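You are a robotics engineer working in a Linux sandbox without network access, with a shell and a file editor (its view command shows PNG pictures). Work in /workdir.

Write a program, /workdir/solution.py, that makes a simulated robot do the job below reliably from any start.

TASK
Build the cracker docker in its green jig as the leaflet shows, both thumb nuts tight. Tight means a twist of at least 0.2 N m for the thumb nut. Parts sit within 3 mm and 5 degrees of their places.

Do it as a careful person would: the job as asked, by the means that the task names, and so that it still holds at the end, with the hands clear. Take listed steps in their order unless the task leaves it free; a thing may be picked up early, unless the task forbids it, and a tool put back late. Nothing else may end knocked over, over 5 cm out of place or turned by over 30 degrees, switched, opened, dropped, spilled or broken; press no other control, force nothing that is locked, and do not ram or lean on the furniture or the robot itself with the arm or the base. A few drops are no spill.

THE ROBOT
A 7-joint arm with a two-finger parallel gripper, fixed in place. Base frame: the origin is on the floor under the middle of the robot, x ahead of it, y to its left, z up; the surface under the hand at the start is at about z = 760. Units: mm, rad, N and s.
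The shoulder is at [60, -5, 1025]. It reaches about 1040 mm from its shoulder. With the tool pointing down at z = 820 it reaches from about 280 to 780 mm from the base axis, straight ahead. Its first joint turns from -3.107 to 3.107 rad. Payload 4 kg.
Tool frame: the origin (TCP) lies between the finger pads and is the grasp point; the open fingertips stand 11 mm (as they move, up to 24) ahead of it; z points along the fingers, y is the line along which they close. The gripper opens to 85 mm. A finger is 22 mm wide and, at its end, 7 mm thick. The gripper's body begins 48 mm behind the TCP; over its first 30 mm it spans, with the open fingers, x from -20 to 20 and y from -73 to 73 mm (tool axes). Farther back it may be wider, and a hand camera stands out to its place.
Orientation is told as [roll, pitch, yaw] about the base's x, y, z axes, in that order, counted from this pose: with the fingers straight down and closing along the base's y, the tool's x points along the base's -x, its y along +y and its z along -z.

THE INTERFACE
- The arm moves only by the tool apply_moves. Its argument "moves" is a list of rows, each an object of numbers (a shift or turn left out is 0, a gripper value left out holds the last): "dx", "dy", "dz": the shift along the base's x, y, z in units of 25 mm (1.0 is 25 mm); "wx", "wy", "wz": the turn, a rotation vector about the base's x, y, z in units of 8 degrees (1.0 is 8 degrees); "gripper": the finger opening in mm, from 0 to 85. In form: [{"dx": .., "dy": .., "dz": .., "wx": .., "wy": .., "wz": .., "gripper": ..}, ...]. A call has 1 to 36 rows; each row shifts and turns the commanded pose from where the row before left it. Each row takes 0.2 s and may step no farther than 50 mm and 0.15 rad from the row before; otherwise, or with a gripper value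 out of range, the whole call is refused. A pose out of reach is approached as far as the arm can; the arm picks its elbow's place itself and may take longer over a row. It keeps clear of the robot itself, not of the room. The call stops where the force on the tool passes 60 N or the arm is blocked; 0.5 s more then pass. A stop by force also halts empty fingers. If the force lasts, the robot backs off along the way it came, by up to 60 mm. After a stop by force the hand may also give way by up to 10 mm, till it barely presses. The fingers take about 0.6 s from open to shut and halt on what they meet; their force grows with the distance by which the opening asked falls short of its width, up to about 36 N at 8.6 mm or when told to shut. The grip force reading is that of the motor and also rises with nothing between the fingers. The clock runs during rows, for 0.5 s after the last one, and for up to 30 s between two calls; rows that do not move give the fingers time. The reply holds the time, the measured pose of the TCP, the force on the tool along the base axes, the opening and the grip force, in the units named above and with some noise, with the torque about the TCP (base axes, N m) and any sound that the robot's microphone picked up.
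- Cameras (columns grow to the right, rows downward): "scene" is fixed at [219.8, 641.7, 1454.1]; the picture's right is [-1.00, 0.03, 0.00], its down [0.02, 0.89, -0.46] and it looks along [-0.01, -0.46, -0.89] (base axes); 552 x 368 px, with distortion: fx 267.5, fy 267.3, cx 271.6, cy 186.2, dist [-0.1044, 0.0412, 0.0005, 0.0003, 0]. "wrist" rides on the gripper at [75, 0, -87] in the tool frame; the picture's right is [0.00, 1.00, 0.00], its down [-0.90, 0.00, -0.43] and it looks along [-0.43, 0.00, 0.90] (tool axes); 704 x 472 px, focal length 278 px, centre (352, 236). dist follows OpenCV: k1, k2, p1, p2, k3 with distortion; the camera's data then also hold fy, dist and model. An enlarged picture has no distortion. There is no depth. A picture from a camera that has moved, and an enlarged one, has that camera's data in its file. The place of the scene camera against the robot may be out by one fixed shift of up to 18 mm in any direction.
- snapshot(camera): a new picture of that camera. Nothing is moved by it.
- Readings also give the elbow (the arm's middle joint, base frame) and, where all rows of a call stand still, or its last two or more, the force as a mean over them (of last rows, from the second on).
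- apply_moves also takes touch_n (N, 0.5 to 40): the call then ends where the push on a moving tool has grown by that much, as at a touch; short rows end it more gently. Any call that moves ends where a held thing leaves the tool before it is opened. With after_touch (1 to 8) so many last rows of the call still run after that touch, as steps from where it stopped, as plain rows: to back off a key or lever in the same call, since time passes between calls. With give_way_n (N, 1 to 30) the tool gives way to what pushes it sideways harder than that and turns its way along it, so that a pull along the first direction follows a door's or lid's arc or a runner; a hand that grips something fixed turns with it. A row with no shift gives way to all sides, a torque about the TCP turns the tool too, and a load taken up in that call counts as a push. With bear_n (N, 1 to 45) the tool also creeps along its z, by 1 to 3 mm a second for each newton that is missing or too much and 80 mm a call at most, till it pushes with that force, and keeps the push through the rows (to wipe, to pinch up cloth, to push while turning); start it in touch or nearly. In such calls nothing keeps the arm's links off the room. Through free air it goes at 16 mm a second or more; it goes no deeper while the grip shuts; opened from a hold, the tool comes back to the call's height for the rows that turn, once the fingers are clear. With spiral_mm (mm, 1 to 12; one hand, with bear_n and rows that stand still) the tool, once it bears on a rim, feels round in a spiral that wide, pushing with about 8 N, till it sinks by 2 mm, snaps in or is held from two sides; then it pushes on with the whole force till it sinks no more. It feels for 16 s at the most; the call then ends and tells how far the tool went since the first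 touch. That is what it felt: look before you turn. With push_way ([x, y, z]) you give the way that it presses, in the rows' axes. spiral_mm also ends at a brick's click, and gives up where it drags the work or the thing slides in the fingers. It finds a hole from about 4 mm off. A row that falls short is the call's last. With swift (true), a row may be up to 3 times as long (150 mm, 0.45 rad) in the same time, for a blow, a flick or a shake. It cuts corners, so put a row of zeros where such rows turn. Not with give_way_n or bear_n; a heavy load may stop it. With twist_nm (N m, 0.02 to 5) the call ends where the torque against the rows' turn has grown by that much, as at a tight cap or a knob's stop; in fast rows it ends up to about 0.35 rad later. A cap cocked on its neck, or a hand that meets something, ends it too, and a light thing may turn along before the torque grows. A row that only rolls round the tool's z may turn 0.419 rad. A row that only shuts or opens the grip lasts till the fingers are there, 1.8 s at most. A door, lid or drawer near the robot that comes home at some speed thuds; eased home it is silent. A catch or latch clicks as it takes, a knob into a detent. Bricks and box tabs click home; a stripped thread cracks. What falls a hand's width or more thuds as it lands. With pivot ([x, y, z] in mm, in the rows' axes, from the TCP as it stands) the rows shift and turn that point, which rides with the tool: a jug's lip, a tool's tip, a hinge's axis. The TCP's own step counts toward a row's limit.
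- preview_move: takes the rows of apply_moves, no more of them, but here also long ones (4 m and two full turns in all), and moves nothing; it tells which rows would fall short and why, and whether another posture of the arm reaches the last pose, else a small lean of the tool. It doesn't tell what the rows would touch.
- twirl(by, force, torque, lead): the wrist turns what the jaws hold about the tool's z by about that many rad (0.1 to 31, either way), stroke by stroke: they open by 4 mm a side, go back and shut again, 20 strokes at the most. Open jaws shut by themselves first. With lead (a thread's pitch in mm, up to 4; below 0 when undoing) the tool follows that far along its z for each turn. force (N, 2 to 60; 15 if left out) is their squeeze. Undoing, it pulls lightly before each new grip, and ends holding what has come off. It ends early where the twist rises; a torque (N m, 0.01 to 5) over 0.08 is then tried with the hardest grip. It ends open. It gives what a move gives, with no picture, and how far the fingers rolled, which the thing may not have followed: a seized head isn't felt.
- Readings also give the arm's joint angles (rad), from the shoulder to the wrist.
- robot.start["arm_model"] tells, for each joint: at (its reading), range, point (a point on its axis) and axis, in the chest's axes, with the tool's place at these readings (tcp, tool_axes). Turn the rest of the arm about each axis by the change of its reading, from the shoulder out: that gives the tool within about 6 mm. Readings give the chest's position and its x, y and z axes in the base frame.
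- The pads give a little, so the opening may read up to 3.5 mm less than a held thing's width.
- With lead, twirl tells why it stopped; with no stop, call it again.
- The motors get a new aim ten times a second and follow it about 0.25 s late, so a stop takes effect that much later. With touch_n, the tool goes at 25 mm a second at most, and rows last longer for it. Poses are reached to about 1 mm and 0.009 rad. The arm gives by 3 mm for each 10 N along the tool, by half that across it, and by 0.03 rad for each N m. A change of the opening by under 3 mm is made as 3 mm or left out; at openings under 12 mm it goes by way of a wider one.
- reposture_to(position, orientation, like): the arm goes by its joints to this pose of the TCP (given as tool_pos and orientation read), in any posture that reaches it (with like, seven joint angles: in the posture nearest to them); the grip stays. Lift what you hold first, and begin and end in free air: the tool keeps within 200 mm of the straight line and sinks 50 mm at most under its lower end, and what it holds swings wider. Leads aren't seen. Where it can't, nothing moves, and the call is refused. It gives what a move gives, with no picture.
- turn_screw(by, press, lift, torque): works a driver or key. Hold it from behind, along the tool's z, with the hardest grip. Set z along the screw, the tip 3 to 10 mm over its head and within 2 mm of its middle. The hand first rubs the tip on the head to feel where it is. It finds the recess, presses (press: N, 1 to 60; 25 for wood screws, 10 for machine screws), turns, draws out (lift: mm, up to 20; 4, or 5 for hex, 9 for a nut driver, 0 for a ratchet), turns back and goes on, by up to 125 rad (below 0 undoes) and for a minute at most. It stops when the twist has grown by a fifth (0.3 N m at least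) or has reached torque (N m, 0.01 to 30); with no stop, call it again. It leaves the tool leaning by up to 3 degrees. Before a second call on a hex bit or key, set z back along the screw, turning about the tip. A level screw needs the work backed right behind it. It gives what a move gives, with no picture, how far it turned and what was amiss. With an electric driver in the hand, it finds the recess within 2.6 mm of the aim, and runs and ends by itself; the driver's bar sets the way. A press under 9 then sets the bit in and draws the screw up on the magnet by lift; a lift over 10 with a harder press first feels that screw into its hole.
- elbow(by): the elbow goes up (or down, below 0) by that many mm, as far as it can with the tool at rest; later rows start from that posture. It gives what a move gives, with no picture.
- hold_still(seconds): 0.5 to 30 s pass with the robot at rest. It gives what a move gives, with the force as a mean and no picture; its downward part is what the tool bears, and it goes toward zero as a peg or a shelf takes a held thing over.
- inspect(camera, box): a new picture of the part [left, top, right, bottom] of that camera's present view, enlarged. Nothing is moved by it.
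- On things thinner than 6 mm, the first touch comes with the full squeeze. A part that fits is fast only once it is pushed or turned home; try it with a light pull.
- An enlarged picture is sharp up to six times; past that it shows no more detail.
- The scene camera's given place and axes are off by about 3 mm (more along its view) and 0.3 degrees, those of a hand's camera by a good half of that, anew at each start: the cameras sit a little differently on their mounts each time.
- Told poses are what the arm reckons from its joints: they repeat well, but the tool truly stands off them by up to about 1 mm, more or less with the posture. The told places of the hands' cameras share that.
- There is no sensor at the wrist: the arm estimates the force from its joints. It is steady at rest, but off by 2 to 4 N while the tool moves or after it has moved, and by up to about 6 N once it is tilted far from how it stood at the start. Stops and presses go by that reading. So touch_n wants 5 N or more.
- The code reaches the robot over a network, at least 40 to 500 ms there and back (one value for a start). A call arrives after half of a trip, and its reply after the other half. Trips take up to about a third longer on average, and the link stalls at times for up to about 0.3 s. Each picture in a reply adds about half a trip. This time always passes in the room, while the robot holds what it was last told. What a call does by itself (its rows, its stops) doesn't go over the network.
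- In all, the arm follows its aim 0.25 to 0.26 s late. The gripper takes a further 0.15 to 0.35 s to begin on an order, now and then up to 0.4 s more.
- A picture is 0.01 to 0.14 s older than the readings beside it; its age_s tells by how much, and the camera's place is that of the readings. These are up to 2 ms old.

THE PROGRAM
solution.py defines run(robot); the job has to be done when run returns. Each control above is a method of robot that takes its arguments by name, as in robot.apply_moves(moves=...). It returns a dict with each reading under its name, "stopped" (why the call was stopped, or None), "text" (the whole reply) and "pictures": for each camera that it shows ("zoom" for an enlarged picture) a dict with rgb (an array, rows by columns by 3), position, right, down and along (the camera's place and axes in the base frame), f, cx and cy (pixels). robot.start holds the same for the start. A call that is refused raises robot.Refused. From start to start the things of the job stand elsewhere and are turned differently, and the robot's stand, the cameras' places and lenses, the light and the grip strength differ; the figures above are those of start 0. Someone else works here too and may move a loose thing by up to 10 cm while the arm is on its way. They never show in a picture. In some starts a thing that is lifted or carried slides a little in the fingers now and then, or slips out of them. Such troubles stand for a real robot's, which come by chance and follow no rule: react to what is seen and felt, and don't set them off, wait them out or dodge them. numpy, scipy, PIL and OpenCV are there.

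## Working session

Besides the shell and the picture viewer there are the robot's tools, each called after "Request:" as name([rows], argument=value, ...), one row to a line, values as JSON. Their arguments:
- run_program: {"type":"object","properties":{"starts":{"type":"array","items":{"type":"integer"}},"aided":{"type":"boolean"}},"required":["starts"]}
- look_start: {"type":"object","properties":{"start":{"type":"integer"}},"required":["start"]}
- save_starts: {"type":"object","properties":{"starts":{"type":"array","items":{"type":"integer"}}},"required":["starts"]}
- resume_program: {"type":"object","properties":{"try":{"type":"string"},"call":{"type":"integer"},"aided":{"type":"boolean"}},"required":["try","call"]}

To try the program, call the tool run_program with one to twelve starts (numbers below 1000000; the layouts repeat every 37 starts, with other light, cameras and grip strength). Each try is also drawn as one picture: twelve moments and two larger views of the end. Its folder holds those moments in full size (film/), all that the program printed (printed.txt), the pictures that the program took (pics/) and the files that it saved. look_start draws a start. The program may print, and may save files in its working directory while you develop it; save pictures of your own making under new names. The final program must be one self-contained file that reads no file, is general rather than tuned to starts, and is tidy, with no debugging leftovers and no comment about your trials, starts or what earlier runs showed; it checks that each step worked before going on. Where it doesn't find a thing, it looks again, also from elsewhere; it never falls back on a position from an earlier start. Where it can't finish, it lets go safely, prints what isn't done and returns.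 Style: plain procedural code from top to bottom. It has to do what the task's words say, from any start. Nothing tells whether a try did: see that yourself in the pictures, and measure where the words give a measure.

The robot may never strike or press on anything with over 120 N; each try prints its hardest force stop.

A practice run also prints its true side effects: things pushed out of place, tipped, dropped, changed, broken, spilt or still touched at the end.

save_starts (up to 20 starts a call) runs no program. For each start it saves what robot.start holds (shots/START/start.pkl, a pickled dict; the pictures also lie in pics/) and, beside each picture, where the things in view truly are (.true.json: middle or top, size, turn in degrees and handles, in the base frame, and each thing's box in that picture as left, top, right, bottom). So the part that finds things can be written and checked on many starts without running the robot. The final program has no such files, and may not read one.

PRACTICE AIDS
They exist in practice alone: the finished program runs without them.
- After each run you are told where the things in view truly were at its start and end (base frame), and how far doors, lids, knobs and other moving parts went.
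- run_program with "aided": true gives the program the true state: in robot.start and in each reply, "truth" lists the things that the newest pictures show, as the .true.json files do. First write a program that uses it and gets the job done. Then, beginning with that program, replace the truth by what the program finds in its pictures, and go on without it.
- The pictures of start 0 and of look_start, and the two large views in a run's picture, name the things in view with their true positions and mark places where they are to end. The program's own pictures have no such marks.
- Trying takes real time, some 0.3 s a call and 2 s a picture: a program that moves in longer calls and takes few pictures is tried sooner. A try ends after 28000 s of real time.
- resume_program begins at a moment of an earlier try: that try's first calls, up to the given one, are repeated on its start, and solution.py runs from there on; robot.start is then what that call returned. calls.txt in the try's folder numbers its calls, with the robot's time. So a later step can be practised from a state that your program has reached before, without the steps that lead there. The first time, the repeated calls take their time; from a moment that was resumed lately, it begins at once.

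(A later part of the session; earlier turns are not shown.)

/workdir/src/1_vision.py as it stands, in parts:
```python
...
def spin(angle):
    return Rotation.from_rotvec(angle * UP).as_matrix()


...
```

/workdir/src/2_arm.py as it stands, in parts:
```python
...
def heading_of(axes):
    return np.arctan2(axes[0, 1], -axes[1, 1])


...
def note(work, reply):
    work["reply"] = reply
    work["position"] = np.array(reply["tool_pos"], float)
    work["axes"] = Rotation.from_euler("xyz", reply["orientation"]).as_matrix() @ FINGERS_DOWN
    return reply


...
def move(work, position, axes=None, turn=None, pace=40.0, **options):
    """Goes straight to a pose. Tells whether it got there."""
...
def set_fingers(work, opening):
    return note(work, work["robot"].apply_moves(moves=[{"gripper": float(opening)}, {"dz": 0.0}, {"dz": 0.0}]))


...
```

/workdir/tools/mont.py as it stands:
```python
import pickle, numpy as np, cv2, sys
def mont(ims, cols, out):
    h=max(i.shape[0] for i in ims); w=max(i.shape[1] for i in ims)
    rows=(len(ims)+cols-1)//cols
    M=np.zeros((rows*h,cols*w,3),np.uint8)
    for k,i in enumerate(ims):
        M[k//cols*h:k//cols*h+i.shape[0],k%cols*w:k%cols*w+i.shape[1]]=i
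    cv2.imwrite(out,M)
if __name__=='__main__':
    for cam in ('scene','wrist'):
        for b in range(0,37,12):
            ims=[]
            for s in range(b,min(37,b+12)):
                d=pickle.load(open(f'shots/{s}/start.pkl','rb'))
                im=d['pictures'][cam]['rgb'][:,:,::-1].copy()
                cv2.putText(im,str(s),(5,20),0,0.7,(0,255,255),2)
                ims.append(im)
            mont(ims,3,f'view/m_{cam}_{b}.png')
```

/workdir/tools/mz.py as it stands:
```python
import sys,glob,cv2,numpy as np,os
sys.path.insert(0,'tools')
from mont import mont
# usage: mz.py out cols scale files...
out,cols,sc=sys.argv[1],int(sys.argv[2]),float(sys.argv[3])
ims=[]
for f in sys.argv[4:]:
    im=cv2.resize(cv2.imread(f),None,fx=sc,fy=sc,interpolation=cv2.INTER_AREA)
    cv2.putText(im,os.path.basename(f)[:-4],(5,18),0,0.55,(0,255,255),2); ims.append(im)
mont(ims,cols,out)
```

```bash
cd /workdir; cat lg.sh; echo == 60; grep -n "" runs/028_start60/log.txt | sed -n '1,200p' | awk '/lens error/{f=1} f' | cut -c1-190 | head -34; echo == 68; tail -42 runs/028_start68/log.txt | cut -c1-190 | head -36
```

```text
#!/bin/sh
sed -E 's/<(fit_part|run|<module>|_run_cod[a-z]*)//g; s/ q \[.*//; s/ +/ /g; s/<[a-z_<]*//' /workdir/runs/$1/log.txt | cut -c1-${2:-190}
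== 60
42:  47.9 lens error [ 0.2  0.3 -3.1] [('guide wheel', array([318., 447., 783.])), ('guide wheel', array([ 71., 544., 783.])), ('fluted wheel', array([202., 560., 783.])), ('fluted wheel', a
43:  47.9 STEP 0 ('frame', 0.0, 0) [621.7 231.5 766. ] tilt 0 lean 12 turn 90 side 1 heading 90 real 112
44:  58.2   m042 examine<look_again<reach_for<take frame 0.81 [619.9 231.2 769.5] d [-1.8 -0.3  3.5] rot [ 0.  -0.  -0.1]
45:  62.9   m043 examine<look_again<reach_for<take frame 0.83 [619.9 230.9 769.9] d [-0.  -0.4 -0.1] rot [0.  0.  0.1]
46:  67.9   take True op 71.4 q [0.604, 0.675, 0.473, 1.304, -0.447, 1.075, 0.723] elbow z 1350.9
47:  75.1   m044 measure_site<bring_over<fit_part<run<<mo jig 0.85 [419.4 312.5 780. ] d [ 0.1 -0.3  0. ] rot [-0. -0.  0.]
48:  75.1   m045 measure_held<bring_over<fit_part<run<<mo frame 0.81 [466.9 352.7 841.3] d [ 0.7 -0.7 -0.2] rot [ 0.   0.1 -0.1]
49:  78.1   bring_over True op 71.4 q [1.386, 0.887, 1.206, 1.44, -0.639, 1.456, -1.955] elbow z 1286.1
50:  79.5   lower 9 got 8.0 mouth [ 0.2 -0.1 -0. ] F [0.1, -0.6, -3.6] op 71.4
51:  80.7   lower -1.0 got -0.1 mouth [ 0.1 -0.9  0. ] F [-0.4, -0.6, -2.0] op 71.4
52:  86.2   m046 is_seated<put_on<fit_part<run<<module><_ frame 0.83 [419.5 312.7 779.9] d [ 0.1  0.3 -0.1] rot [0.  0.  0.1]
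53:  86.2 STEP 1 ('guide wheel', -30.0, 10) [ 71.  543.5 783. ] tilt 0 lean 30 turn 0 side 1 heading 49 real 170
54:  96.8   m047 examine<look_again<reach_for<take guide wheel 0.88 [ 70.5 542.7 782.4] d [-0.5 -0.8 -0.6] rot [-0.  0. -0.]
55: 101.4   m048 examine<look_again<reach_for<take guide wheel 0.91 [ 70.7 542.8 782.9] d [ 0.2  0.1 -0.1] rot [-0.  0.  0.]
56: 106.3   take True op 55.5 q [2.361, 0.777, 0.876, 1.908, -0.485, 0.349, -0.473] elbow z 1322.1
57: 118.1   m049 measure_site<bring_over<fit_part<run<<mo studs 0.83 [419.3 312.8 925.1] d [-0.1  0.3  0.1] rot [ 0.  -0.   0.2]
58: 118.1   m050 measure_held<bring_over<fit_part<run<<mo guide wheel 0.90 [490.3 259.3 960.1] d [-0.1  0.1 -0.2] rot [-0.2  0.6  0. ]
59: 121.1   bring_over True op 55.5 q [0.599, 0.841, 0.318, 1.019, -0.503, 1.782, 2.625] elbow z 1304.0
60: 122.5   lower 158.0 got 158.0 mouth [-0.2  0.4 -0. ] F [0.5, -1.0, 0.5] op 55.5
61: 123.9   lower 143.0 got 142.9 mouth [ 0.4 -0.8 -0. ] F [-0.2, -1.6, 1.0] op 55.5
62: 129.1   lower 36.4 got 37.2 mouth [ 0.2 -0.4 -0. ] F [0.1, 0.0, 0.6] op 55.5
63: 135.1   m051 is_seated<put_on<fit_part<run<<module><_ guide wheel 0.80 [448.7 306.4 788.2] d [ 0.1 -0.4 -1.9] rot [ 0.   0.2 -0. ]
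64: 135.1 STEP 2 ('pin drum', -30.0, 30) [142.8 618.4 780. ] tilt 0 lean 30 turn -20 side 1 heading 42 real 244
65: 148.3   m052 examine<look_again<reach_for<take pin drum 0.83 [143.1 617.  783.3] d [ 0.3 -1.3  3.3] rot [0. 0. 0.]
66: 153.0   m053 examine<look_again<reach_for<take pin drum 0.84 [143.3 617.  783.6] d [ 0.2 -0.1 -0.4] rot [0. 0. 0.]
67: 157.4   take True op 48.6 q [1.785, 0.752, 0.234, 1.607, 0.52, 0.518, -1.325] elbow z 1331.0
68: 164.6   m054 measure_site<bring_over<fit_part<run<<mo studs 0.87 [419.1 312.9 924.9] d [-0.2  0.1 -0.2] rot [-0.  0.  0.]
69: 164.6   m055 measure_held<bring_over<fit_part<run<<mo pin drum 0.80 [471.7 247.6 969.2] d [ 0.4 -0.3 -0.5] rot [ 0.  -0.3  0. ]
70: 167.6   bring_over True op 48.6 q [-0.091, 1.044, -1.283, 1.182, 0.461, 1.548, 1.595] elbow z 1242.0
71: 169.0   lower 168.0 got 169.0 mouth [-0.5  0.3 -0. ] F [0.2, -0.7, 0.3] op 48.6
72: 170.6   lower 153.0 got 152.4 mouth [-0.3  0.3 -0. ] F [-0.1, -0.1, 0.3] op 48.6
73: 176.2   lower 35.8 got 34.7 mouth [ 0.3 -0.2 -0. ] F [1.1, -0.2, 0.5] op 48.6
74: 182.0   m056 is_seated<put_on<fit_part<run<<module><_ pin drum 0.65 [448.4 307.  809.3] d [-0.1  0.1 -0.6] rot [-0. -0.  0.]
75: 182.0 STEP 3 ('fluted wheel', -30.0, 40) [201.6 560.5 783. ] tilt 0 lean 30 turn 0 side 1 heading 116 real 315
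== 68
 697.2 STEP 14 ('thumb nut', -30.0, 151.5) [567.4 123.9 779. ] tilt 0 lean 0 turn 241 side 1 heading 14 real 1116
 705.5   m139 examine<look_again<reach_for<take thumb nut 0.84 [567.6 122.3 778.2] d [ 0.1 -1.6 -0.8] rot [-0. -0. -0.]
 709.9   m140 examine<look_again<reach_for<take thumb nut 0.84 [567.4 122.4 778.3] d [-0.5  0.  -0.7] rot [0. 0. 0.]
 714.2   take True op 26.8 q [0.353, 0.702, 0.206, 1.524, -0.173, 0.932, 0.155] elbow z 1344.9
 722.4   m141 measure_site<bring_over<fit_part<run<<mo studs 0.86 [414.9 404.9 925.5] d [0.1 0.4 0.4] rot [-0. -0. -0.]
 722.4   m142 measure_held<bring_over<fit_part<run<<mo thumb nut 0.74 [452.2 392.2 965. ] d [ 1.3  0.  -0.5] rot [ 0.   0.1 -0. ]
 725.2   bring_over True op 26.5 q [0.66, 0.677, -0.468, 1.208, 0.293, 1.326, 2.047] elbow z 1353.9
 726.6   lower 163.5 got 163.2 mouth [-0.5 -0.  -0. ] F [1.9, -0.4, 2.0] op 26.5
 727.8   lower 158.0 got 158.6 mouth [-0.  -0.4 -0. ] F [1.3, -0.2, 0.8] op 26.5
 727.8   m143 measure_held<start_nut<put_on<fit_part<r thumb nut 0.73 [400.3 431.3 938.9] d [ 0.3  0.1 -0.2] rot [ 0.   0.2 -0. ]
 735.4   start_nut True op 25.9 q [1.218, 0.677, 0.59, 1.278, -0.367, 1.29, -2.082] elbow z 1349.9
 737.8   m144 tighten<put_on<fit_part<run<<module> thumb nut 0.75 [399.9 431.6 937.7] d [ 0.   0.8 -1.4] rot [0. 0. 0.]
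 799.0   ! ['fingers rolled: 13.439'] [399.3 431.7 946.1] op 38.9 F [1.6, 1.8, 0.0]
 799.0   m145 tighten<put_on<fit_part<run<<module> thumb nut 0.82 [399.8 432.  935.4] d [-0.1  0.3 -2.3] rot [-0.  0. -0.]
 872.5   ! ['fingers rolled: 15.708'] [399.2 431.9 945.3] op 39.2 F [1.4, -0.1, 0.9]
 872.5   m146 tighten<put_on<fit_part<run<<module> thumb nut 0.77 [399.3 432.1 932.4] d [-0.5  0.2 -3. ] rot [-0. -0. -0.]
 939.6   ! ['fingers rolled: 12.566'] [399.4 432.  944. ] op 40.0 F [1.3, 0.8, 0.4]
 939.6   m147 tighten<put_on<fit_part<run<<module> thumb nut 0.78 [400.  432.  931.4] d [ 0.7 -0.1 -1.1] rot [ 0. -0. -0.]
1002.4   ! ['fingers rolled: 8.447'] [399.4 432.  942.5] op 40.9 F [0.4, -0.6, 0.5]
1002.4   m148 tighten<put_on<fit_part<run<<module> thumb nut 0.75 [399.5 432.1 931.3] d [-0.6  0.1 -0. ] rot [ 0. -0. -0.]
1072.9   ! ['fingers rolled: 13.614'] [399.7 432.4 944.7] op 40.3 F [2.2, -1.6, 1.3]
1072.9   m149 tighten<put_on<fit_part<run<<module> thumb nut 0.74 [399.9 432.2 931.2] d [ 0.4  0.1 -0.2] rot [ 0. -0. -0.]
1145.2   ! ['fingers rolled: 12.566'] [398.8 432.4 944.6] op 40.3 F [0.7, -0.7, 2.2]
1145.2   m150 tighten<put_on<fit_part<run<<module> thumb nut 0.77 [399.9 431.9 931.5] d [ 0.  -0.3  0.3] rot [ 0. -0. -0.]
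1211.9   ! ['fingers rolled: 9.18'] [399.3 432.4 944.2] op 40.0 F [0.8, 0.2, 3.3]
1211.9   m151 tighten<put_on<fit_part<run<<module> thumb nut 0.78 [399.7 432.2 931.3] d [-0.2  0.3 -0.2] rot [ 0.  0. -0.]
1280.5   ! ['fingers rolled: 7.191', 'it turns too hard, or the strokes slip, at about 0.32 N m'] [398.5 432.  941.6] op 40.9 F [-0.6, 0.1, 0.6]
1280.5   m152 tighten<put_on<fit_part<run<<module> thumb nut 0.73 [399.4 431.6 931.1] d [-0.2 -0.5 -0.2] rot [-0.  0. -0.]
1347.7   ! ['fingers rolled: 11.868'] [398.9 432.6 942.2] op 40.3 F [-0.4, 0.3, -0.2]
1349.9   tighten False op 40.3 q [1.253, 0.674, 0.677, 1.213, -0.407, 1.388, -3.068] elbow z 1351.0
1370.9   m153 anyhow thumb nut 0.51 [250.6 317.1 778.8] tilt 48 False
1370.9   m154 anyhow thumb nut 0.52 [627.7 416.9 777.8] tilt 91 False
1370.9   m155 anyhow thumb nut 0.59 [734.8 340.9 776.6] tilt 93 False
1383.1   m156 anyhow thumb nut 0.47 [833.  261.8 779.1] tilt 127 False
1383.1   m157 anyhow thumb nut 0.51 [867.8 229.8 775.2] tilt 94 False
1383.1   m158 anyhow thumb nut 0.31 [623.6 -84.8 774.9] tilt 42 False
```

```bash
cd /workdir && awk '/STEP 11/{f=1} f' runs/028_start72/log.txt | cut -c1-200 | head -40; grep -c untangle runs/028_*/log.txt
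```

```text
 509.8 STEP 11 ('handle', 30.0, 80) [650.3 223.4 790. ] tilt 0 lean 0 turn 0 side -1 heading 0 real 830
 518.3   m097 examine<look_again<reach_for<take handle 0.84 [647.3 223.5 793.4] d [-3.   0.1  3.4] rot [-0.   0.   0.3]
 523.3   ! ['stopped in row 9: TOUCH; the commanded pose now lies on the '] [648.3 224.3 813.1] op 42.1 F [-1.6, 1.8, 0.2]
 525.3   take False op 42.5 q [0.344, 0.972, -0.047, 1.052, 0.051, 1.121, -1.19] elbow z 1262.0
 533.8   m098 examine<scan<look_around<fit_part<run handle 0.91 [563.6 228.8 791. ] d [-1.5 -0.3 -3. ] rot [ 0.  -0.  -0.3]
 533.8 STEP 11 ('handle', 30.0, 80) [563.4 228.8 790. ] tilt 0 lean 0 turn 0 side -1 heading 0 real 857
 543.6   m099 examine<look_again<reach_for<take handle 0.89 [564.2 228.7 794.4] d [ 0.9 -0.1  4.4] rot [ 0.   0.  -0.3]
 547.7   ! ['stopped in row 5: TOUCH; the commanded pose now lies on the '] [565.2 229.1 836.5] op 42.5 F [-2.3, 1.0, 2.1]
 549.6   take False op 42.1 q [0.367, 0.778, -0.101, 1.398, 0.086, 0.965, -0.977] elbow z 1325.0
 557.8   m100 examine<scan<look_around<fit_part<run handle 0.82 [564.5 228.5 788.9] d [ 0.8 -1.  -5.1] rot [ 0.  -0.  -0.2]
 557.8 STEP 11 ('handle', 30.0, 80) [564.5 228.5 790. ] tilt 0 lean 8 turn 0 side -1 heading 0 real 882
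 567.2   m101 examine<look_again<reach_for<take handle 0.88 [563.6 228.8 792.9] d [-0.9  0.2  2.9] rot [0. 0. 0.]
 571.4   ! ['stopped in row 5: TOUCH; the commanded pose now lies on the '] [562.6 230.2 835.6] op 42.5 F [-1.3, 0.7, 1.5]
 573.4   take False op 42.5 q [0.466, 0.733, -0.04, 1.506, 0.194, 0.836, -1.1] elbow z 1337.9
 581.1   m102 examine<scan<look_around<fit_part<run handle 0.88 [564.8 229.2 787. ] d [ 0.4  0.2 -7. ] rot [-0.  -0.  -0.7]
 581.1 STEP 11 ('handle', 30.0, 80) [564.8 229.2 790. ] tilt 0 lean 8 turn 0 side -1 heading 0 real 908
 590.8   m103 examine<look_again<reach_for<take handle 0.85 [563.8 229.4 792.9] d [-1.   0.2  2.9] rot [-0.  -0.  -0.1]
 594.9   ! ['stopped in row 5: TOUCH; the commanded pose now lies on the '] [563.1 230.7 835.5] op 42.5 F [-0.5, 0.9, 1.4]
 596.8   take False op 42.1 q [0.468, 0.733, -0.044, 1.506, 0.197, 0.836, -1.117] elbow z 1337.8
 604.8   m104 examine<scan<look_around<fit_part<run handle 0.90 [564.9 229.4 789.2] d [ 1.   0.6 -4.8] rot [-0.  -0.  -0.8]
 604.8 STEP 11 ('handle', 30.0, 80) [564.9 229.4 790. ] tilt 0 lean 8 turn 0 side -1 heading 0 real 933
 614.3   m105 examine<look_again<reach_for<take handle 0.91 [563.9 228.6 793.3] d [-1.  -0.8  3.3] rot [0.  0.  0.4]
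 618.6   ! ['stopped in row 5: TOUCH; the commanded pose now lies on the '] [562.9 230.6 835.9] op 42.1 F [-0.6, 0.8, 1.8]
 620.5   take False op 42.1 q [0.468, 0.733, -0.04, 1.506, 0.194, 0.836, -1.108] elbow z 1337.8
 628.5   m106 examine<scan<look_around<fit_part<run handle 0.91 [564.9 229.  787. ] d [ 1.1  0.1 -7. ] rot [-0.  -0.  -0.7]
 628.5 STEP 11 ('handle', 30.0, 80) [564.9 229.  790. ] tilt 0 lean 8 turn 0 side -1 heading 0 real 957
 638.3   m107 examine<look_again<reach_for<take handle 0.91 [564.  228.9 793.2] d [-0.9 -0.1  3.2] rot [0.  0.  0.2]
 642.6   ! ['stopped in row 5: TOUCH; the commanded pose now lies on the '] [562.9 230.6 835.4] op 42.1 F [0.6, 0.4, 0.9]
 644.5   take False op 42.1 q [0.48, 0.733, -0.026, 1.503, 0.188, 0.838, -1.107] elbow z 1337.0
 652.6   m108 examine<scan<look_around<fit_part<run handle 0.91 [565.  229.3 789.9] d [ 1.2  0.8 -4.1] rot [-0.   0.  -0.8]
 652.6 STEP 11 ('handle', 30.0, 80) [565.  229.3 790. ] tilt 0 lean 8 turn 0 side -1 heading 0 real 983
 662.5   m109 examine<look_again<reach_for<take handle 0.87 [563.9 229.2 793.5] d [-1.  -0.1  3.5] rot [-0.   0.   0.1]
 666.7   ! ['stopped in row 5: TOUCH; the commanded pose now lies on the '] [563.  230.7 835.3] op 42.1 F [-1.1, -0.3, 1.3]
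 668.6   take False op 42.1 q [0.482, 0.733, -0.021, 1.504, 0.178, 0.836, -1.105] elbow z 1336.9
 676.6   m110 examine<scan<look_around<fit_part<run handle 0.90 [565.  229.3 790.6] d [ 1.2 -0.1 -3.4] rot [-0.   0.  -0.8]
 676.6 STEP 11 ('handle', 30.0, 80) [565.  229.3 790. ] tilt 0 lean 8 turn 0 side -1 heading 0 real 1007
 686.0   m111 examine<look_again<reach_for<take handle 0.88 [564.1 229.2 793.4] d [-0.8 -0.1  3.4] rot [-0.   0.   0.1]
 690.2   ! ['stopped in row 5: TOUCH; the commanded pose now lies on the '] [562.9 230.1 835.2] op 42.5 F [-0.4, 1.5, 2.3]
 692.1   take False op 42.5 q [0.487, 0.726, -0.012, 1.515, 0.175, 0.822, -1.1] elbow z 1338.9
 700.1   m112 examine<scan<look_around<fit_part<run handle 0.90 [565.1 229.5 789.9] d [ 0.2  0.6 -4.1] rot [-0.  -0.  -0.9]
runs/028_start38/log.txt:1
runs/028_start40/log.txt:0
runs/028_start56/log.txt:1
runs/028_start58/log.txt:0
runs/028_start60/log.txt:0
runs/028_start61/log.txt:0
runs/028_start66/log.txt:1
runs/028_start68/log.txt:3
runs/028_start70/log.txt:3
runs/028_start71/log.txt:1
runs/028_start72/log.txt:0
runs/028_start73/log.txt:0
```

```bash
cd /workdir && awk '/STEP 14/{f=1} f' runs/028_start60/log.txt | cut -c1-200 | head -70 | grep -v anyhow; for s in 38 40 56 58 61 66 70 71 73; do echo == $s; grep "fingers rolled" runs/028_start$s/log.txt | sed -E "s/.*rolled: ([0-9.]*)'(, '([^']*)')?\].*/\1 \3/; s/the twist at the wrist rose to the torque asked for/T/" | tr '\n' ';'; echo; done
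```

```text
 660.0 STEP 14 ('thumb nut', -30.0, 151.5) [628.5  -9.3 775. ] tilt 0 lean 0 turn 4 side 1 heading -1 real 1024
 670.8   m112 examine<look_again<reach_for<take thumb nut 0.85 [626.6  -9.4 778.1] d [-1.9 -0.1  3.1] rot [0. 0. 0.]
 675.6   m113 examine<look_again<reach_for<take thumb nut 0.81 [626.5  -9.4 778.3] d [-0.6  0.  -0.7] rot [0. 0. 0.]
 680.0   take True op 26.2 q [-0.099, 0.798, -0.147, 1.33, 0.12, 1.019, -0.084] elbow z 1319.0
 688.4   m114 measure_site<bring_over<fit_part<run<<mo studs 0.72 [418.6 312.9 925.1] d [-0.3 -0.1  0.1] rot [0.  0.  0.1]
 688.4   m115 measure_held<bring_over<fit_part<run<<mo thumb nut 0.76 [494.1 261.6 964.2] d [ 0.4 -0.2 -0.6] rot [-0.1 -0.1 -0. ]
 691.4   bring_over True op 26.2 q [0.157, 0.672, -0.911, 1.422, 0.531, 1.304, 1.916] elbow z 1357.2
 692.9   lower 163.5 got 163.0 mouth [ 0.3  0.3 -0. ] F [-0.6, -1.2, 2.1] op 26.2
 694.0   lower 158.0 got 158.8 mouth [-0.4  0.3 -0. ] F [-0.4, -0.3, 2.7] op 26.2
 694.0   m116 measure_held<start_nut<put_on<fit_part<r thumb nut 0.74 [448.8 306.5 938.7] d [ 0.4 -0.  -0.2] rot [ 0.   0.4 -0. ]
 701.8   start_nut True op 25.8 q [0.827, 0.52, 0.257, 1.485, -0.141, 1.152, -2.133] elbow z 1388.8
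 703.8   m117 tighten<put_on<fit_part<run<<module> thumb nut 0.75 [448.2 307.9 937.6] d [ 0.2  1.  -0.9] rot [-0. -0.  0.]
 767.5   ! ['fingers rolled: 13.788'] [448.6 306.7 946.7] op 38.8 F [-0.8, -0.2, 0.7]
 767.5   m118 tighten<put_on<fit_part<run<<module> thumb nut 0.77 [449.  306.5 934.8] d [ 0.8 -1.4 -2.8] rot [ 0. -0.  0.]
 841.9   ! ['fingers rolled: 15.708'] [448.6 306.5 945.2] op 39.1 F [-0.4, -0.9, 0.9]
 841.9   m119 tighten<put_on<fit_part<run<<module> thumb nut 0.77 [449.2 306.6 931.9] d [ 0.2  0.1 -2.9] rot [ 0. -0.  0.]
 893.2   ! ['fingers rolled: 4.241', 'the twist at the wrist rose to the torque asked for'] [448.7 306.9 945.2] op 38.8 F [0.2, -0.8, 1.5]
 893.2   m120 tighten<put_on<fit_part<run<<module> thumb nut 0.79 [448.4 306.6 931.2] d [-0.8  0.  -0.7] rot [-0. -0.  0.]
 945.5   ! ['fingers rolled: 6.807', 'the twist at the wrist rose to the torque asked for'] [449.  306.4 944.8] op 40.3 F [-0.9, 0.2, 1.2]
 945.5   m121 tighten<put_on<fit_part<run<<module> thumb nut 0.75 [448.6 306.7 931.3] d [0.2 0.1 0.1] rot [-0.  0.  0.]
 947.9   tighten True op 40.3 q [0.906, 0.497, 0.389, 1.426, -0.195, 1.253, -1.304] elbow z 1392.8
 947.9 STEP 15 ('thumb nut', 30.0, 151.5) [578.9  40.2 775. ] tilt 0 lean 0 turn 4 side 1 heading 4 real 1915
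 954.9   m122 examine<look_again<reach_for<take thumb nut 0.84 [577.1  40.  778. ] d [-1.7 -0.2  3. ] rot [0. 0. 0.]
 959.5   m123 examine<look_again<reach_for<take thumb nut 0.81 [577.4  39.9 778.3] d [-0.3 -0.1 -0.7] rot [0. 0. 0.]
 963.9   take True op 27.0 q [0.202, 0.696, 0.206, 1.538, -0.164, 0.922, 0.129] elbow z 1346.9
 972.3   m124 measure_site<bring_over<fit_part<run<<mo stud 0.77 [390.3 319.9 925.1] d [1.1 1.  0. ] rot [-0. -0.  0.]
 972.3   m125 measure_held<bring_over<fit_part<run<<mo thumb nut 0.77 [435.8 275.  964.3] d [ 0.8 -0.1 -0.7] rot [ 0.1  0.  -0. ]
 975.3   bring_over True op 27.0 q [0.428, 0.478, -0.513, 1.562, 0.246, 1.164, 2.025] elbow z 1400.2
 976.7   lower 163.5 got 162.9 mouth [ 0.   0.7 -0. ] F [0.0, -1.0, -0.1] op 27.0
 977.7   lower 158.0 got 158.7 mouth [-0.2 -0.1 -0. ] F [1.0, -1.5, 1.7] op 27.0
 977.7   m126 measure_held<start_nut<put_on<fit_part<r thumb nut 0.79 [390.8 319.5 938.6] d [ 0.3 -0.5 -0.1] rot [ 0.   0.3 -0. ]
 985.4   start_nut True op 27.0 q [1.127, 0.471, 0.538, 1.618, -0.26, 1.124, -2.122] elbow z 1397.8
 986.8   m127 tighten<put_on<fit_part<run<<module> thumb nut 0.78 [390.2 320.2 937.7] d [-0.1  0.2 -0.8] rot [-0. -0.  0.]
1052.2   ! ['fingers rolled: 13.963'] [390.4 319.5 949. ] op 40.7 F [-0.5, -0.1, 1.0]
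1052.2   m128 tighten<put_on<fit_part<run<<module> thumb nut 0.80 [390.7 319.6 935.1] d [ 0.5 -0.5 -2.6] rot [ 0. -0.  0.]
1116.0   ! ['fingers rolled: 12.566'] [391.1 320.  946.2] op 40.7 F [1.1, 0.2, 0.5]
1116.0   m129 tighten<put_on<fit_part<run<<module> thumb nut 0.76 [390.5 319.8 932.6] d [-0.2  0.1 -2.5] rot [ 0. -0.  0.]
1174.3   ! ['fingers rolled: 7.4', 'the twist at the wrist rose to the torque asked for'] [389.8 319.9 945. ] op 39.9 F [0.6, 0.0, 0.6]
1174.3   m130 tighten<put_on<fit_part<run<<module> thumb nut 0.75 [389.9 319.9 931.3] d [-0.6  0.1 -1.3] rot [-0.  0.  0.]
1248.5   ! ['fingers rolled: 10.926'] [388.7 319.8 944.3] op 41.0 F [-0.8, -0.1, 1.2]
1248.5   m131 tighten<put_on<fit_part<run<<module> thumb nut 0.80 [390.3 320.  930.9] d [ 0.4  0.1 -0.4] rot [-0.  0.  0.]
1295.5   ! ['fingers rolled: 4.555', 'the twist at the wrist rose to the torque asked for'] [389.2 320.2 945. ] op 39.5 F [0.3, -0.4, 0.8]
1295.5   m132 tighten<put_on<fit_part<run<<module> thumb nut 0.71 [389.3 320.1 931. ] d [-1.   0.1  0.1] rot [-0. -0.  0.]
1358.4   ! ['fingers rolled: 11.345'] [388.2 319.5 944.9] op 40.3 F [-0.7, 0.7, 0.7]
1358.4   m133 tighten<put_on<fit_part<run<<module> thumb nut 0.78 [390.2 320.  931. ] d [ 0.9 -0.1 -0. ] rot [-0.  0.  0.]
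1433.8   ! ['fingers rolled: 9.879'] [389.7 320.1 945.3] op 39.9 F [-1.3, -0.4, 1.6]
1433.8   m134 tighten<put_on<fit_part<run<<module> thumb nut 0.79 [390.4 320.  931. ] d [ 0.2 -0.1  0.1] rot [ 0. -0.  0.]
1485.0   ! ['fingers rolled: 5.742', 'the twist at the wrist rose to the torque asked for'] [389.5 319.8 944.5] op 38.8 F [0.0, 0.2, 1.2]
1485.0   m135 tighten<put_on<fit_part<run<<module> thumb nut 0.77 [390.3 320.1 931.3] d [-0.1  0.1  0.2] rot [-0. -0. -0.]
1552.1   ! ['fingers rolled: 9.233', 'the twist at the wrist rose to the torque asked for'] [390.2 320.2 946.6] op 40.3 F [-0.5, 0.9, 1.1]
1554.3   tighten True op 40.3 q [1.534, 0.712, 1.377, 1.569, -0.703, 1.443, -3.044] elbow z 1339.0
1564.3   m136 tighten<check_nut<run<<module><_run_code thumb nut 0.75 [448.3 306.2 931.2] d [-0.8 -1.7 -1.3] rot [-0.  0.  0.]
1600.1   ! ['fingers rolled: 4.974', 'the twist at the wrist rose to the torque asked for'] [448.1 307.  945.4] op 40.7 F [0.0, -0.9, 2.1]
1600.1   m137 tighten<check_nut<run<<module><_run_code thumb nut 0.75 [448.1 307.1 931. ] d [-0.2  0.9 -0.2] rot [-0.  0.  0.]
1661.6   ! ['fingers rolled: 5.585', 'the grip shut on nothing'] [451.1 307.8 952.2] op 0.0 F [-0.5, 0.3, 0.7]
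1661.6   m138 tighten<check_nut<run<<module><_run_code thumb nut 0.29 [443.1 305.5 931. ] d [-5.  -1.6  0. ] rot [-0.  0. -0.]
1664.0   tighten False op 0.0 q [1.147, 0.545, 0.778, 1.436, -0.375, 1.29, 1.527] elbow z 1383.0
== 38
13.614 ;15.708 ;3.822 T;0.192 T;13.788 ;15.708 ;3.822 T;0.192 T;0.035 T;0.035 T;
== 40
14.137 ;12.566 ;6.51 T;0.017 T;13.963 ;12.566 ;7.33 T;0.035 T;0.035 T;0.017 T;
== 56
13.439 ;12.566 ;7.767 T;0.017 T;13.614 ;15.708 ;4.625 T;0.017 T;0.297 T;0.017 T;
== 58
13.614 ;12.566 ;7.33 T;0.017 T;13.788 ;12.566 ;7.33 T;0.017 T;0.035 T;0.017 T;
== 61
13.788 ;12.566 ;7.33 T;0.017 T;13.788 ;15.708 ;4.625 T;0.017 T;0.035 T;0.628 T;
== 66
12.915 ;15.882 ;4.276 T;0.192 T;10.996 ;9.425 ;9.425 ;3.264 T;0.035 T;0.035 T;0.017 T;
== 70
13.788 ;12.566 ;7.784 T;0.017 T;14.137 ;12.392 ;7.33 T;0.017 T;0.297 T;0.017 T;
== 71
13.788 ;12.566 ;7.784 T;0.035 T;13.788 ;15.708 ;4.189 T;0.017 T;0.384 T;0.017 T;
== 73
13.963 ;12.566 ;7.33 T;0.035 T;13.788 ;12.566 ;7.33 T;0.035 T;0.367 T;0.017 T;
```

```bash
cd /workdir && python tools/mz.py /tmp/a.png 2 0.7 runs/028_start60/m137.jpg runs/028_start60/m138.jpg; grep -n "twirl" runs/028_start68/calls.txt | head -4; grep -n twirl runs/028_start56/calls.txt | head -4; grep -B3 -A1 untangle runs/028_start{38,56,66,70,71,68}/log.txt | cut -d/ -f2- | cut -c1-200 | grep -v " m[0-9][0-9][0-9] "
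```

```text
434:434 799.0 s twirl
437:437 872.5 s twirl
440:440 939.6 s twirl
443:443 1002.4 s twirl
397:397 717.6 s twirl
400:400 779.0 s twirl
403:403 833.6 s twirl
406:406 846.9 s twirl
028_start38/log.txt- 640.9 STEP 12 ('sleeve', 30.0, 130) [460.8 157.7 814. ] tilt 0 lean 0 turn 180 side 1 heading 21 real 1158
028_start38/log.txt: 653.4   untangle None op 32.5 q [0.272, 0.396, 0.021, 1.204, -0.005, 1.496, 0.003] elbow z 1412.9
--
028_start56/log.txt:  48.1   untangle None op 85.2 q [0.264, 0.4, 0.002, 1.201, 0.0, 1.499, -0.003] elbow z 1411.9
--
028_start66/log.txt:  45.9   untangle None op 85.1 q [0.257, 0.403, -0.003, 1.196, 0.0, 1.504, -0.002] elbow z 1412.1
--
028_start70/log.txt:  53.7   untangle None op 85.2 q [0.258, 0.403, -0.003, 1.194, 0.002, 1.504, 0.0] elbow z 1411.8
028_start70/log.txt:  67.8   untangle None op 85.2 q [0.857, 0.401, -0.026, 1.199, 0.012, 1.499, -0.007] elbow z 1412.1
--
028_start70/log.txt- 940.0   take False op 0.0 q [0.401, 0.545, 0.319, 1.908, -0.25, 0.73, 0.244] elbow z 1384.0
028_start70/log.txt- 946.9 STAND thumb nut [471.2  60.9 782.6] tilt 45 {'heading': -96, 'lean': 0, 'stand': 45} cost 0.04
028_start70/log.txt: 966.3   untangle None op 37.2 q [0.178, 0.4, -0.007, 1.201, 0.003, 1.497, -0.002] elbow z 1411.9
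--
028_start71/log.txt:  67.3   untangle None op 85.1 q [0.243, 0.401, -0.031, 1.197, 0.01, 1.503, -0.009] elbow z 1412.0
--
028_start68/log.txt:  51.3   untangle None op 85.1 q [0.255, 0.4, -0.009, 1.203, 0.0, 1.496, -0.003] elbow z 1412.0
--
028_start68/log.txt:1418.5   untangle None op 85.1 q [0.26, 0.4, -0.005, 1.203, 0.005, 1.497, 0.0] elbow z 1411.9
028_start68/log.txt:1437.9   untangle None op 85.1 q [0.855, 0.401, -0.026, 1.197, 0.009, 1.503, -0.009] elbow z 1412.0
```

View /tmp/a.png

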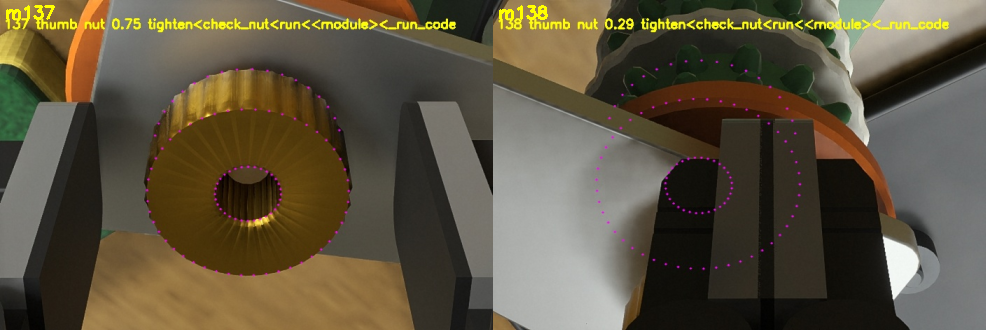

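```bash
cd /workdir && cat src/1_vision.py src/2_arm.py > solution.py && cat >> solution.py <<'E'

def run(robot):
    work = {"robot": robot}
    r = note(work, robot.hold_still(seconds=0.5)); print("rest", r["moment"], r["tool_pos"], r["joint angles"][6])
    r = note(work, robot.twirl(by=31, force=20, torque=0.08, lead=1.25)); print(r["text"])
    r = note(work, robot.hold_still(seconds=0.5)); print("rest", r["moment"], r["tool_pos"], r["joint angles"][6])
    j = r["joint angles"][6]
    move(work, work["position"], spin(-1.0 - j) @ work["axes"], -1.0 - j if False else None)
    r = note(work, robot.hold_still(seconds=0.5)); print("open", r["moment"], r["tool_pos"], r["joint angles"][6])
    r = set_fingers(work, 0); print("shut", r["moment"], r["opening"], r["grasp_force"], r["contact_force"])
    for i in range(24):
        r = note(work, robot.apply_moves(moves=[{"wz": -0.25}, {"dz": 0.0}, {"dz": 0.0}, {"dz": 0.0}]))
        print(i, "%.1f" % np.degrees(heading_of(work["axes"])), r["moment"], r["opening"], r["contact_force"])
    r = set_fingers(work, 38); print("open", r["moment"])
E
```

```text
(no output)
```

Request:
resume_program(try="028_start68", call=437, aided=true)

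```text
start 68: the program ran to its end; ended at 955 s after 31 calls; force stops 0; side effects: none; picture: runs/029_start68/film.png
truly, at the start (base frame, mm): docker jig middle [415.0, 405.0, 770.0], turned -60.0 degrees; docker frame middle [615.0, 314.0, 839.0], turned -47.0 degrees; guide wheel middle [60.0, 667.0, 778.0], turned -43.0 degrees; pin drum middle [119.0, 610.0, 774.0], turned -43.0 degrees; fluted wheel middle [179.0, 554.0, 778.0], turned -43.0 degrees; pin drum middle [239.0, 498.0, 774.0], turned -43.0 degrees; fluted wheel middle [191.0, 686.0, 778.0], turned -43.0 degrees; pin drum middle [131.0, 742.0, 774.0], turned -43.0 degrees; fluted wheel middle [538.0, 272.0, 778.0], turned -47.0 degrees; pin drum middle [250.0, 630.0, 774.0], turned -43.0 degrees; guide wheel middle [310.0, 574.0, 778.0], turned -43.0 degrees; spacer sleeve middle [472.0, 225.0, 789.0], turned -47.0 degrees; spacer sleeve middle [516.0, 177.0, 789.0], turned -47.0 degrees; docker handle middle [638.0, 163.0, 779.0], turned -47.0 degrees; cheek plate middle [724.0, 196.0, 776.0], turned -47.0 degrees; thumb nut middle [567.0, 122.0, 771.0], turned -47.0 degrees
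truly, at the end (base frame, mm): docker jig middle [415.0, 405.0, 770.0], turned -60.0 degrees; docker frame middle [413.0, 408.0, 849.0], turned -60.0 degrees; guide wheel middle [399.0, 431.0, 785.0], turned 152.0 degrees; pin drum middle [400.0, 431.0, 859.0], turned -147.0 degrees; fluted wheel middle [399.0, 431.0, 844.0], turned 145.0 degrees; fluted wheel middle [399.0, 431.0, 814.0], turned -164.0 degrees; fluted wheel middle [399.0, 431.0, 874.0], turned 143.0 degrees; pin drum middle [400.0, 431.0, 829.0], turned -157.0 degrees; guide wheel middle [399.0, 431.0, 904.0], turned 156.0 degrees; docker handle middle [456.0, 334.0, 843.0], turned -60.0 degrees; cheek plate middle [412.0, 408.0, 914.0], turned -60.0 degrees; thumb nut middle [399.0, 431.0, 924.0], turned 92.0 degrees; sponge middle [537.0, 488.0, 776.0]; wheel tray middle [185.0, 620.0, 769.0], turned -43.0 degrees; docker tray middle [608.0, 201.0, 769.0], turned -47.0 degrees; teaspoon middle [389.0, 738.0, 795.0], turned 81.0 degrees
rest [0.02, 0.15, -0.07] [399.5, 431.8, 945.5] -2.969
t: 911.0
tool_pos: [399.7, 432.3, 943.8]
orientation: [0.0, 0.0, -2.039]
contact_force: [2.9, -1.4, 1.8]
mean force: [3.44, -1.19, 1.55]
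moment: [-0.01, 0.47, 0.02]
opening: 39.6
grasp_force: 0.0
joint angles: [0.745, 0.67, -0.291, 1.262, 0.192, 1.236, 0.063]
elbow: [255.0, 172.0, 1356.1]
chest position: [0.0, -0.1, 1024.8]
chest axes: [[1.0, 0.0, 0.0], [0.0, 1.0, 0.0], [0.0, 0.0, 1.0]]
fingers rolled: 3.822
strokes: 4
stopped: the twist at the wrist rose to the torque asked for
rest [0.01, 0.48, 0.04] [399.7, 432.3, 943.8] 0.063
open [-0.05, 0.1, 0.19] [400.0, 432.4, 943.7] -0.873
shut [-0.06, 0.22, 0.12] 25.9 20.6 [1.6, -2.2, 1.6]
0 0.5 [0.04, 0.54, 0.17] 25.6 [3.3, -0.3, 0.8]
1 -1.4 [0.03, 0.2, 0.17] 25.6 [2.1, -0.5, 1.5]
2 -3.3 [-0.04, 0.2, 0.16] 25.6 [3.2, 0.4, 2.4]
3 -5.3 [0.08, 0.03, 0.22] 25.6 [1.5, -0.2, 0.8]
4 -7.3 [-0.15, -0.02, 0.07] 25.6 [0.7, 0.4, 1.7]
5 -9.3 [-0.12, 0.01, 0.11] 25.6 [0.9, 1.4, 0.1]
6 -11.3 [0.17, 0.02, 0.32] 25.6 [3.2, -3.6, 0.4]
7 -13.2 [0.13, -0.15, 0.39] 25.6 [1.1, -1.5, 0.2]
8 -15.2 [0.07, -0.1, 0.23] 25.6 [1.2, -1.6, 0.6]
9 -17.1 [-0.29, -0.11, 0.2] 25.9 [1.1, -1.1, 1.7]
10 -19.1 [0.02, 0.41, 0.17] 25.9 [4.6, -0.8, -0.5]
11 -21.4 [-0.25, 0.28, 0.25] 26.5 [3.5, -0.1, 0.6]
12 -23.1 [0.14, 0.03, 0.2] 26.5 [1.8, -2.5, 0.0]
13 -25.2 [-0.07, 0.09, 0.21] 26.5 [2.3, -1.8, -1.7]
14 -27.3 [-0.14, 0.1, 0.21] 26.8 [2.5, -0.4, -1.2]
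15 -29.2 [-0.15, 0.35, 0.27] 26.8 [3.7, 0.2, -2.4]
16 -31.4 [0.12, 0.12, 0.11] 26.8 [1.9, -1.6, -2.6]
17 -33.3 [0.18, 0.32, 0.18] 26.8 [1.9, -0.9, 0.2]
18 -35.4 [0.1, 0.34, 0.0] 26.8 [3.2, -0.5, 0.5]
19 -37.3 [0.07, 0.28, -0.04] 26.8 [2.1, -0.5, -0.8]
20 -39.4 [0.28, 0.23, 0.06] 26.8 [2.3, -2.2, -2.4]
21 -41.3 [0.12, 0.39, -0.01] 26.8 [3.5, -0.2, 0.2]
22 -43.5 [0.01, 0.27, 0.02] 26.5 [1.8, -1.2, 0.8]
23 -45.7 [0.12, 0.35, 0.06] 26.5 [2.8, -0.9, -0.6]
open [0.05, 0.12, 0.24]
```

```bash
cd /workdir && cat src/1_vision.py src/2_arm.py > solution.py && cat >> solution.py <<'E'

def run(robot):
    work = {"robot": robot}
    def show(tag):
        t = robot.snapshot(camera="wrist")["truth"]
        t = t if isinstance(t, list) else list(t.values())
        nuts = [x for x in t if "nut" in str(x.get("name", x))]
        print("   ", tag, str(nuts)[:420] if tag == "start" else [(x["centre"], x.get("yaw")) for x in nuts])
    show("start")
    for torque in (0.08, 0.08, 0.15, 0.15, 0.2, 0.2, 0.25, 0.25, 0.3, 0.3):
        r = note(work, robot.twirl(by=31 if torque < 0.1 else 2, force=20, torque=torque, lead=1.25))
        print(torque, r["t"], r["text"].split("\n")[-3:], r["joint angles"][6])
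        show("")
    r = set_fingers(work, 0); print(r["grasp_force"]); r = robot.hold_still(seconds=1); print(r["grasp_force"])
    set_fingers(work, 38)
E
grep -h "grasp_force" runs/028_start*/calls.txt | head -2; ls runs/028_start68 | grep -v jpg
```

```text
calls.txt
film
film.png
log.txt
pics
printed.txt
solution.py
```

Request:
resume_program(try="028_start68", call=437, aided=true)

```text
start 68: the program ran to its end; ended at 1046 s after 24 calls; force stops 0; side effects: none; picture: runs/030_start68/film.png
truly, at the start (base frame, mm): docker jig middle [415.0, 405.0, 770.0], turned -60.0 degrees; docker frame middle [615.0, 314.0, 839.0], turned -47.0 degrees; guide wheel middle [60.0, 667.0, 778.0], turned -43.0 degrees; pin drum middle [119.0, 610.0, 774.0], turned -43.0 degrees; fluted wheel middle [179.0, 554.0, 778.0], turned -43.0 degrees; pin drum middle [239.0, 498.0, 774.0], turned -43.0 degrees; fluted wheel middle [191.0, 686.0, 778.0], turned -43.0 degrees; pin drum middle [131.0, 742.0, 774.0], turned -43.0 degrees; fluted wheel middle [538.0, 272.0, 778.0], turned -47.0 degrees; pin drum middle [250.0, 630.0, 774.0], turned -43.0 degrees; guide wheel middle [310.0, 574.0, 778.0], turned -43.0 degrees; spacer sleeve middle [472.0, 225.0, 789.0], turned -47.0 degrees; spacer sleeve middle [516.0, 177.0, 789.0], turned -47.0 degrees; docker handle middle [638.0, 163.0, 779.0], turned -47.0 degrees; cheek plate middle [724.0, 196.0, 776.0], turned -47.0 degrees; thumb nut middle [567.0, 122.0, 771.0], turned -47.0 degrees
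truly, at the end (base frame, mm): docker jig middle [415.0, 405.0, 770.0], turned -60.0 degrees; docker frame middle [413.0, 408.0, 849.0], turned -60.0 degrees; guide wheel middle [400.0, 431.0, 785.0], turned 151.0 degrees; pin drum middle [401.0, 431.0, 859.0], turned -147.0 degrees; fluted wheel middle [400.0, 431.0, 844.0], turned 144.0 degrees; pin drum middle [400.0, 431.0, 889.0], turned -133.0 degrees; fluted wheel middle [400.0, 431.0, 814.0], turned -164.0 degrees; pin drum middle [401.0, 431.0, 800.0], turned 171.0 degrees; fluted wheel middle [400.0, 431.0, 874.0], turned 143.0 degrees; pin drum middle [400.0, 431.0, 829.0], turned -158.0 degrees; guide wheel middle [400.0, 431.0, 904.0], turned 154.0 degrees; spacer sleeve middle [430.0, 379.0, 885.0], turned 12.0 degrees; spacer sleeve middle [429.0, 380.0, 805.0], turned 37.0 degrees; docker handle middle [456.0, 333.0, 843.0], turned -60.0 degrees; cheek plate middle [413.0, 408.0, 914.0], turned -61.0 degrees; thumb nut middle [400.0, 431.0, 924.0], turned 92.0 degrees
truly, parts that move: dehydrator heat dial turns from 0 (shut) to 300 (open) degrees: 0 at the start, 0 to 0 on the way, 0 at the end
    start [{'name': 'thumb nut', 'centre': [400.0, 432.0, 925.0], 'size': [27.0, 26.0, 15.0], 'yaw': -25.0, 'tilt': 0, 'foot_top_z': [918.0, 933.0]}]
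0.08 910.1 ['fingers rolled: 3.822', 'strokes: 4', 'stopped: the twist at the wrist rose to the torque asked for'] 0.077
     [([400.0, 431.0, 924.0], 108.0)]
0.08 921.9 ['fingers rolled: 0.0', 'strokes: 2', 'stopped: the twist at the wrist rose to the torque asked for'] 0.068
     [([400.0, 431.0, 924.0], 101.0)]
0.15 933.8 ['fingers rolled: 0.035', 'strokes: 2', 'stopped: the twist at the wrist rose to the torque asked for'] 0.003
     [([400.0, 431.0, 924.0], 96.0)]
0.15 945.6 ['fingers rolled: 0.017', 'strokes: 2', 'stopped: the twist at the wrist rose to the torque asked for'] -0.019
     [([400.0, 431.0, 924.0], 95.0)]
0.2 957.1 ['fingers rolled: 0.035', 'strokes: 2', 'stopped: the twist at the wrist rose to the torque asked for'] -0.037
     [([400.0, 431.0, 924.0], 94.0)]
0.2 968.6 ['fingers rolled: 0.017', 'strokes: 2', 'stopped: the twist at the wrist rose to the torque asked for'] -0.045
     [([400.0, 431.0, 924.0], 94.0)]
0.25 980.4 ['fingers rolled: 0.0', 'strokes: 2', 'stopped: the twist at the wrist rose to the torque asked for'] -0.059
     [([400.0, 431.0, 924.0], 94.0)]
0.25 999.0 ['chest axes: [[1.0, 0.0, 0.0], [0.0, 1.0, 0.0], [0.0, 0.0, 1.0]]', 'fingers rolled: 2.007', 'strokes: 3'] -1.96
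     [([400.0, 431.0, 924.0], 93.0)]
0.3 1016.1 ['chest axes: [[1.0, 0.0, 0.0], [0.0, 1.0, 0.0], [0.0, 0.0, 1.0]]', 'fingers rolled: 2.007', 'strokes: 2'] -2.791
     [([400.0, 431.0, 924.0], 93.0)]
0.3 1041.1 ['chest axes: [[1.0, 0.0, 0.0], [0.0, 1.0, 0.0], [0.0, 0.0, 1.0]]', 'fingers rolled: 2.007', 'strokes: 3'] -2.69
     [([400.0, 431.0, 924.0], 92.0)]
20.9
20.8
```

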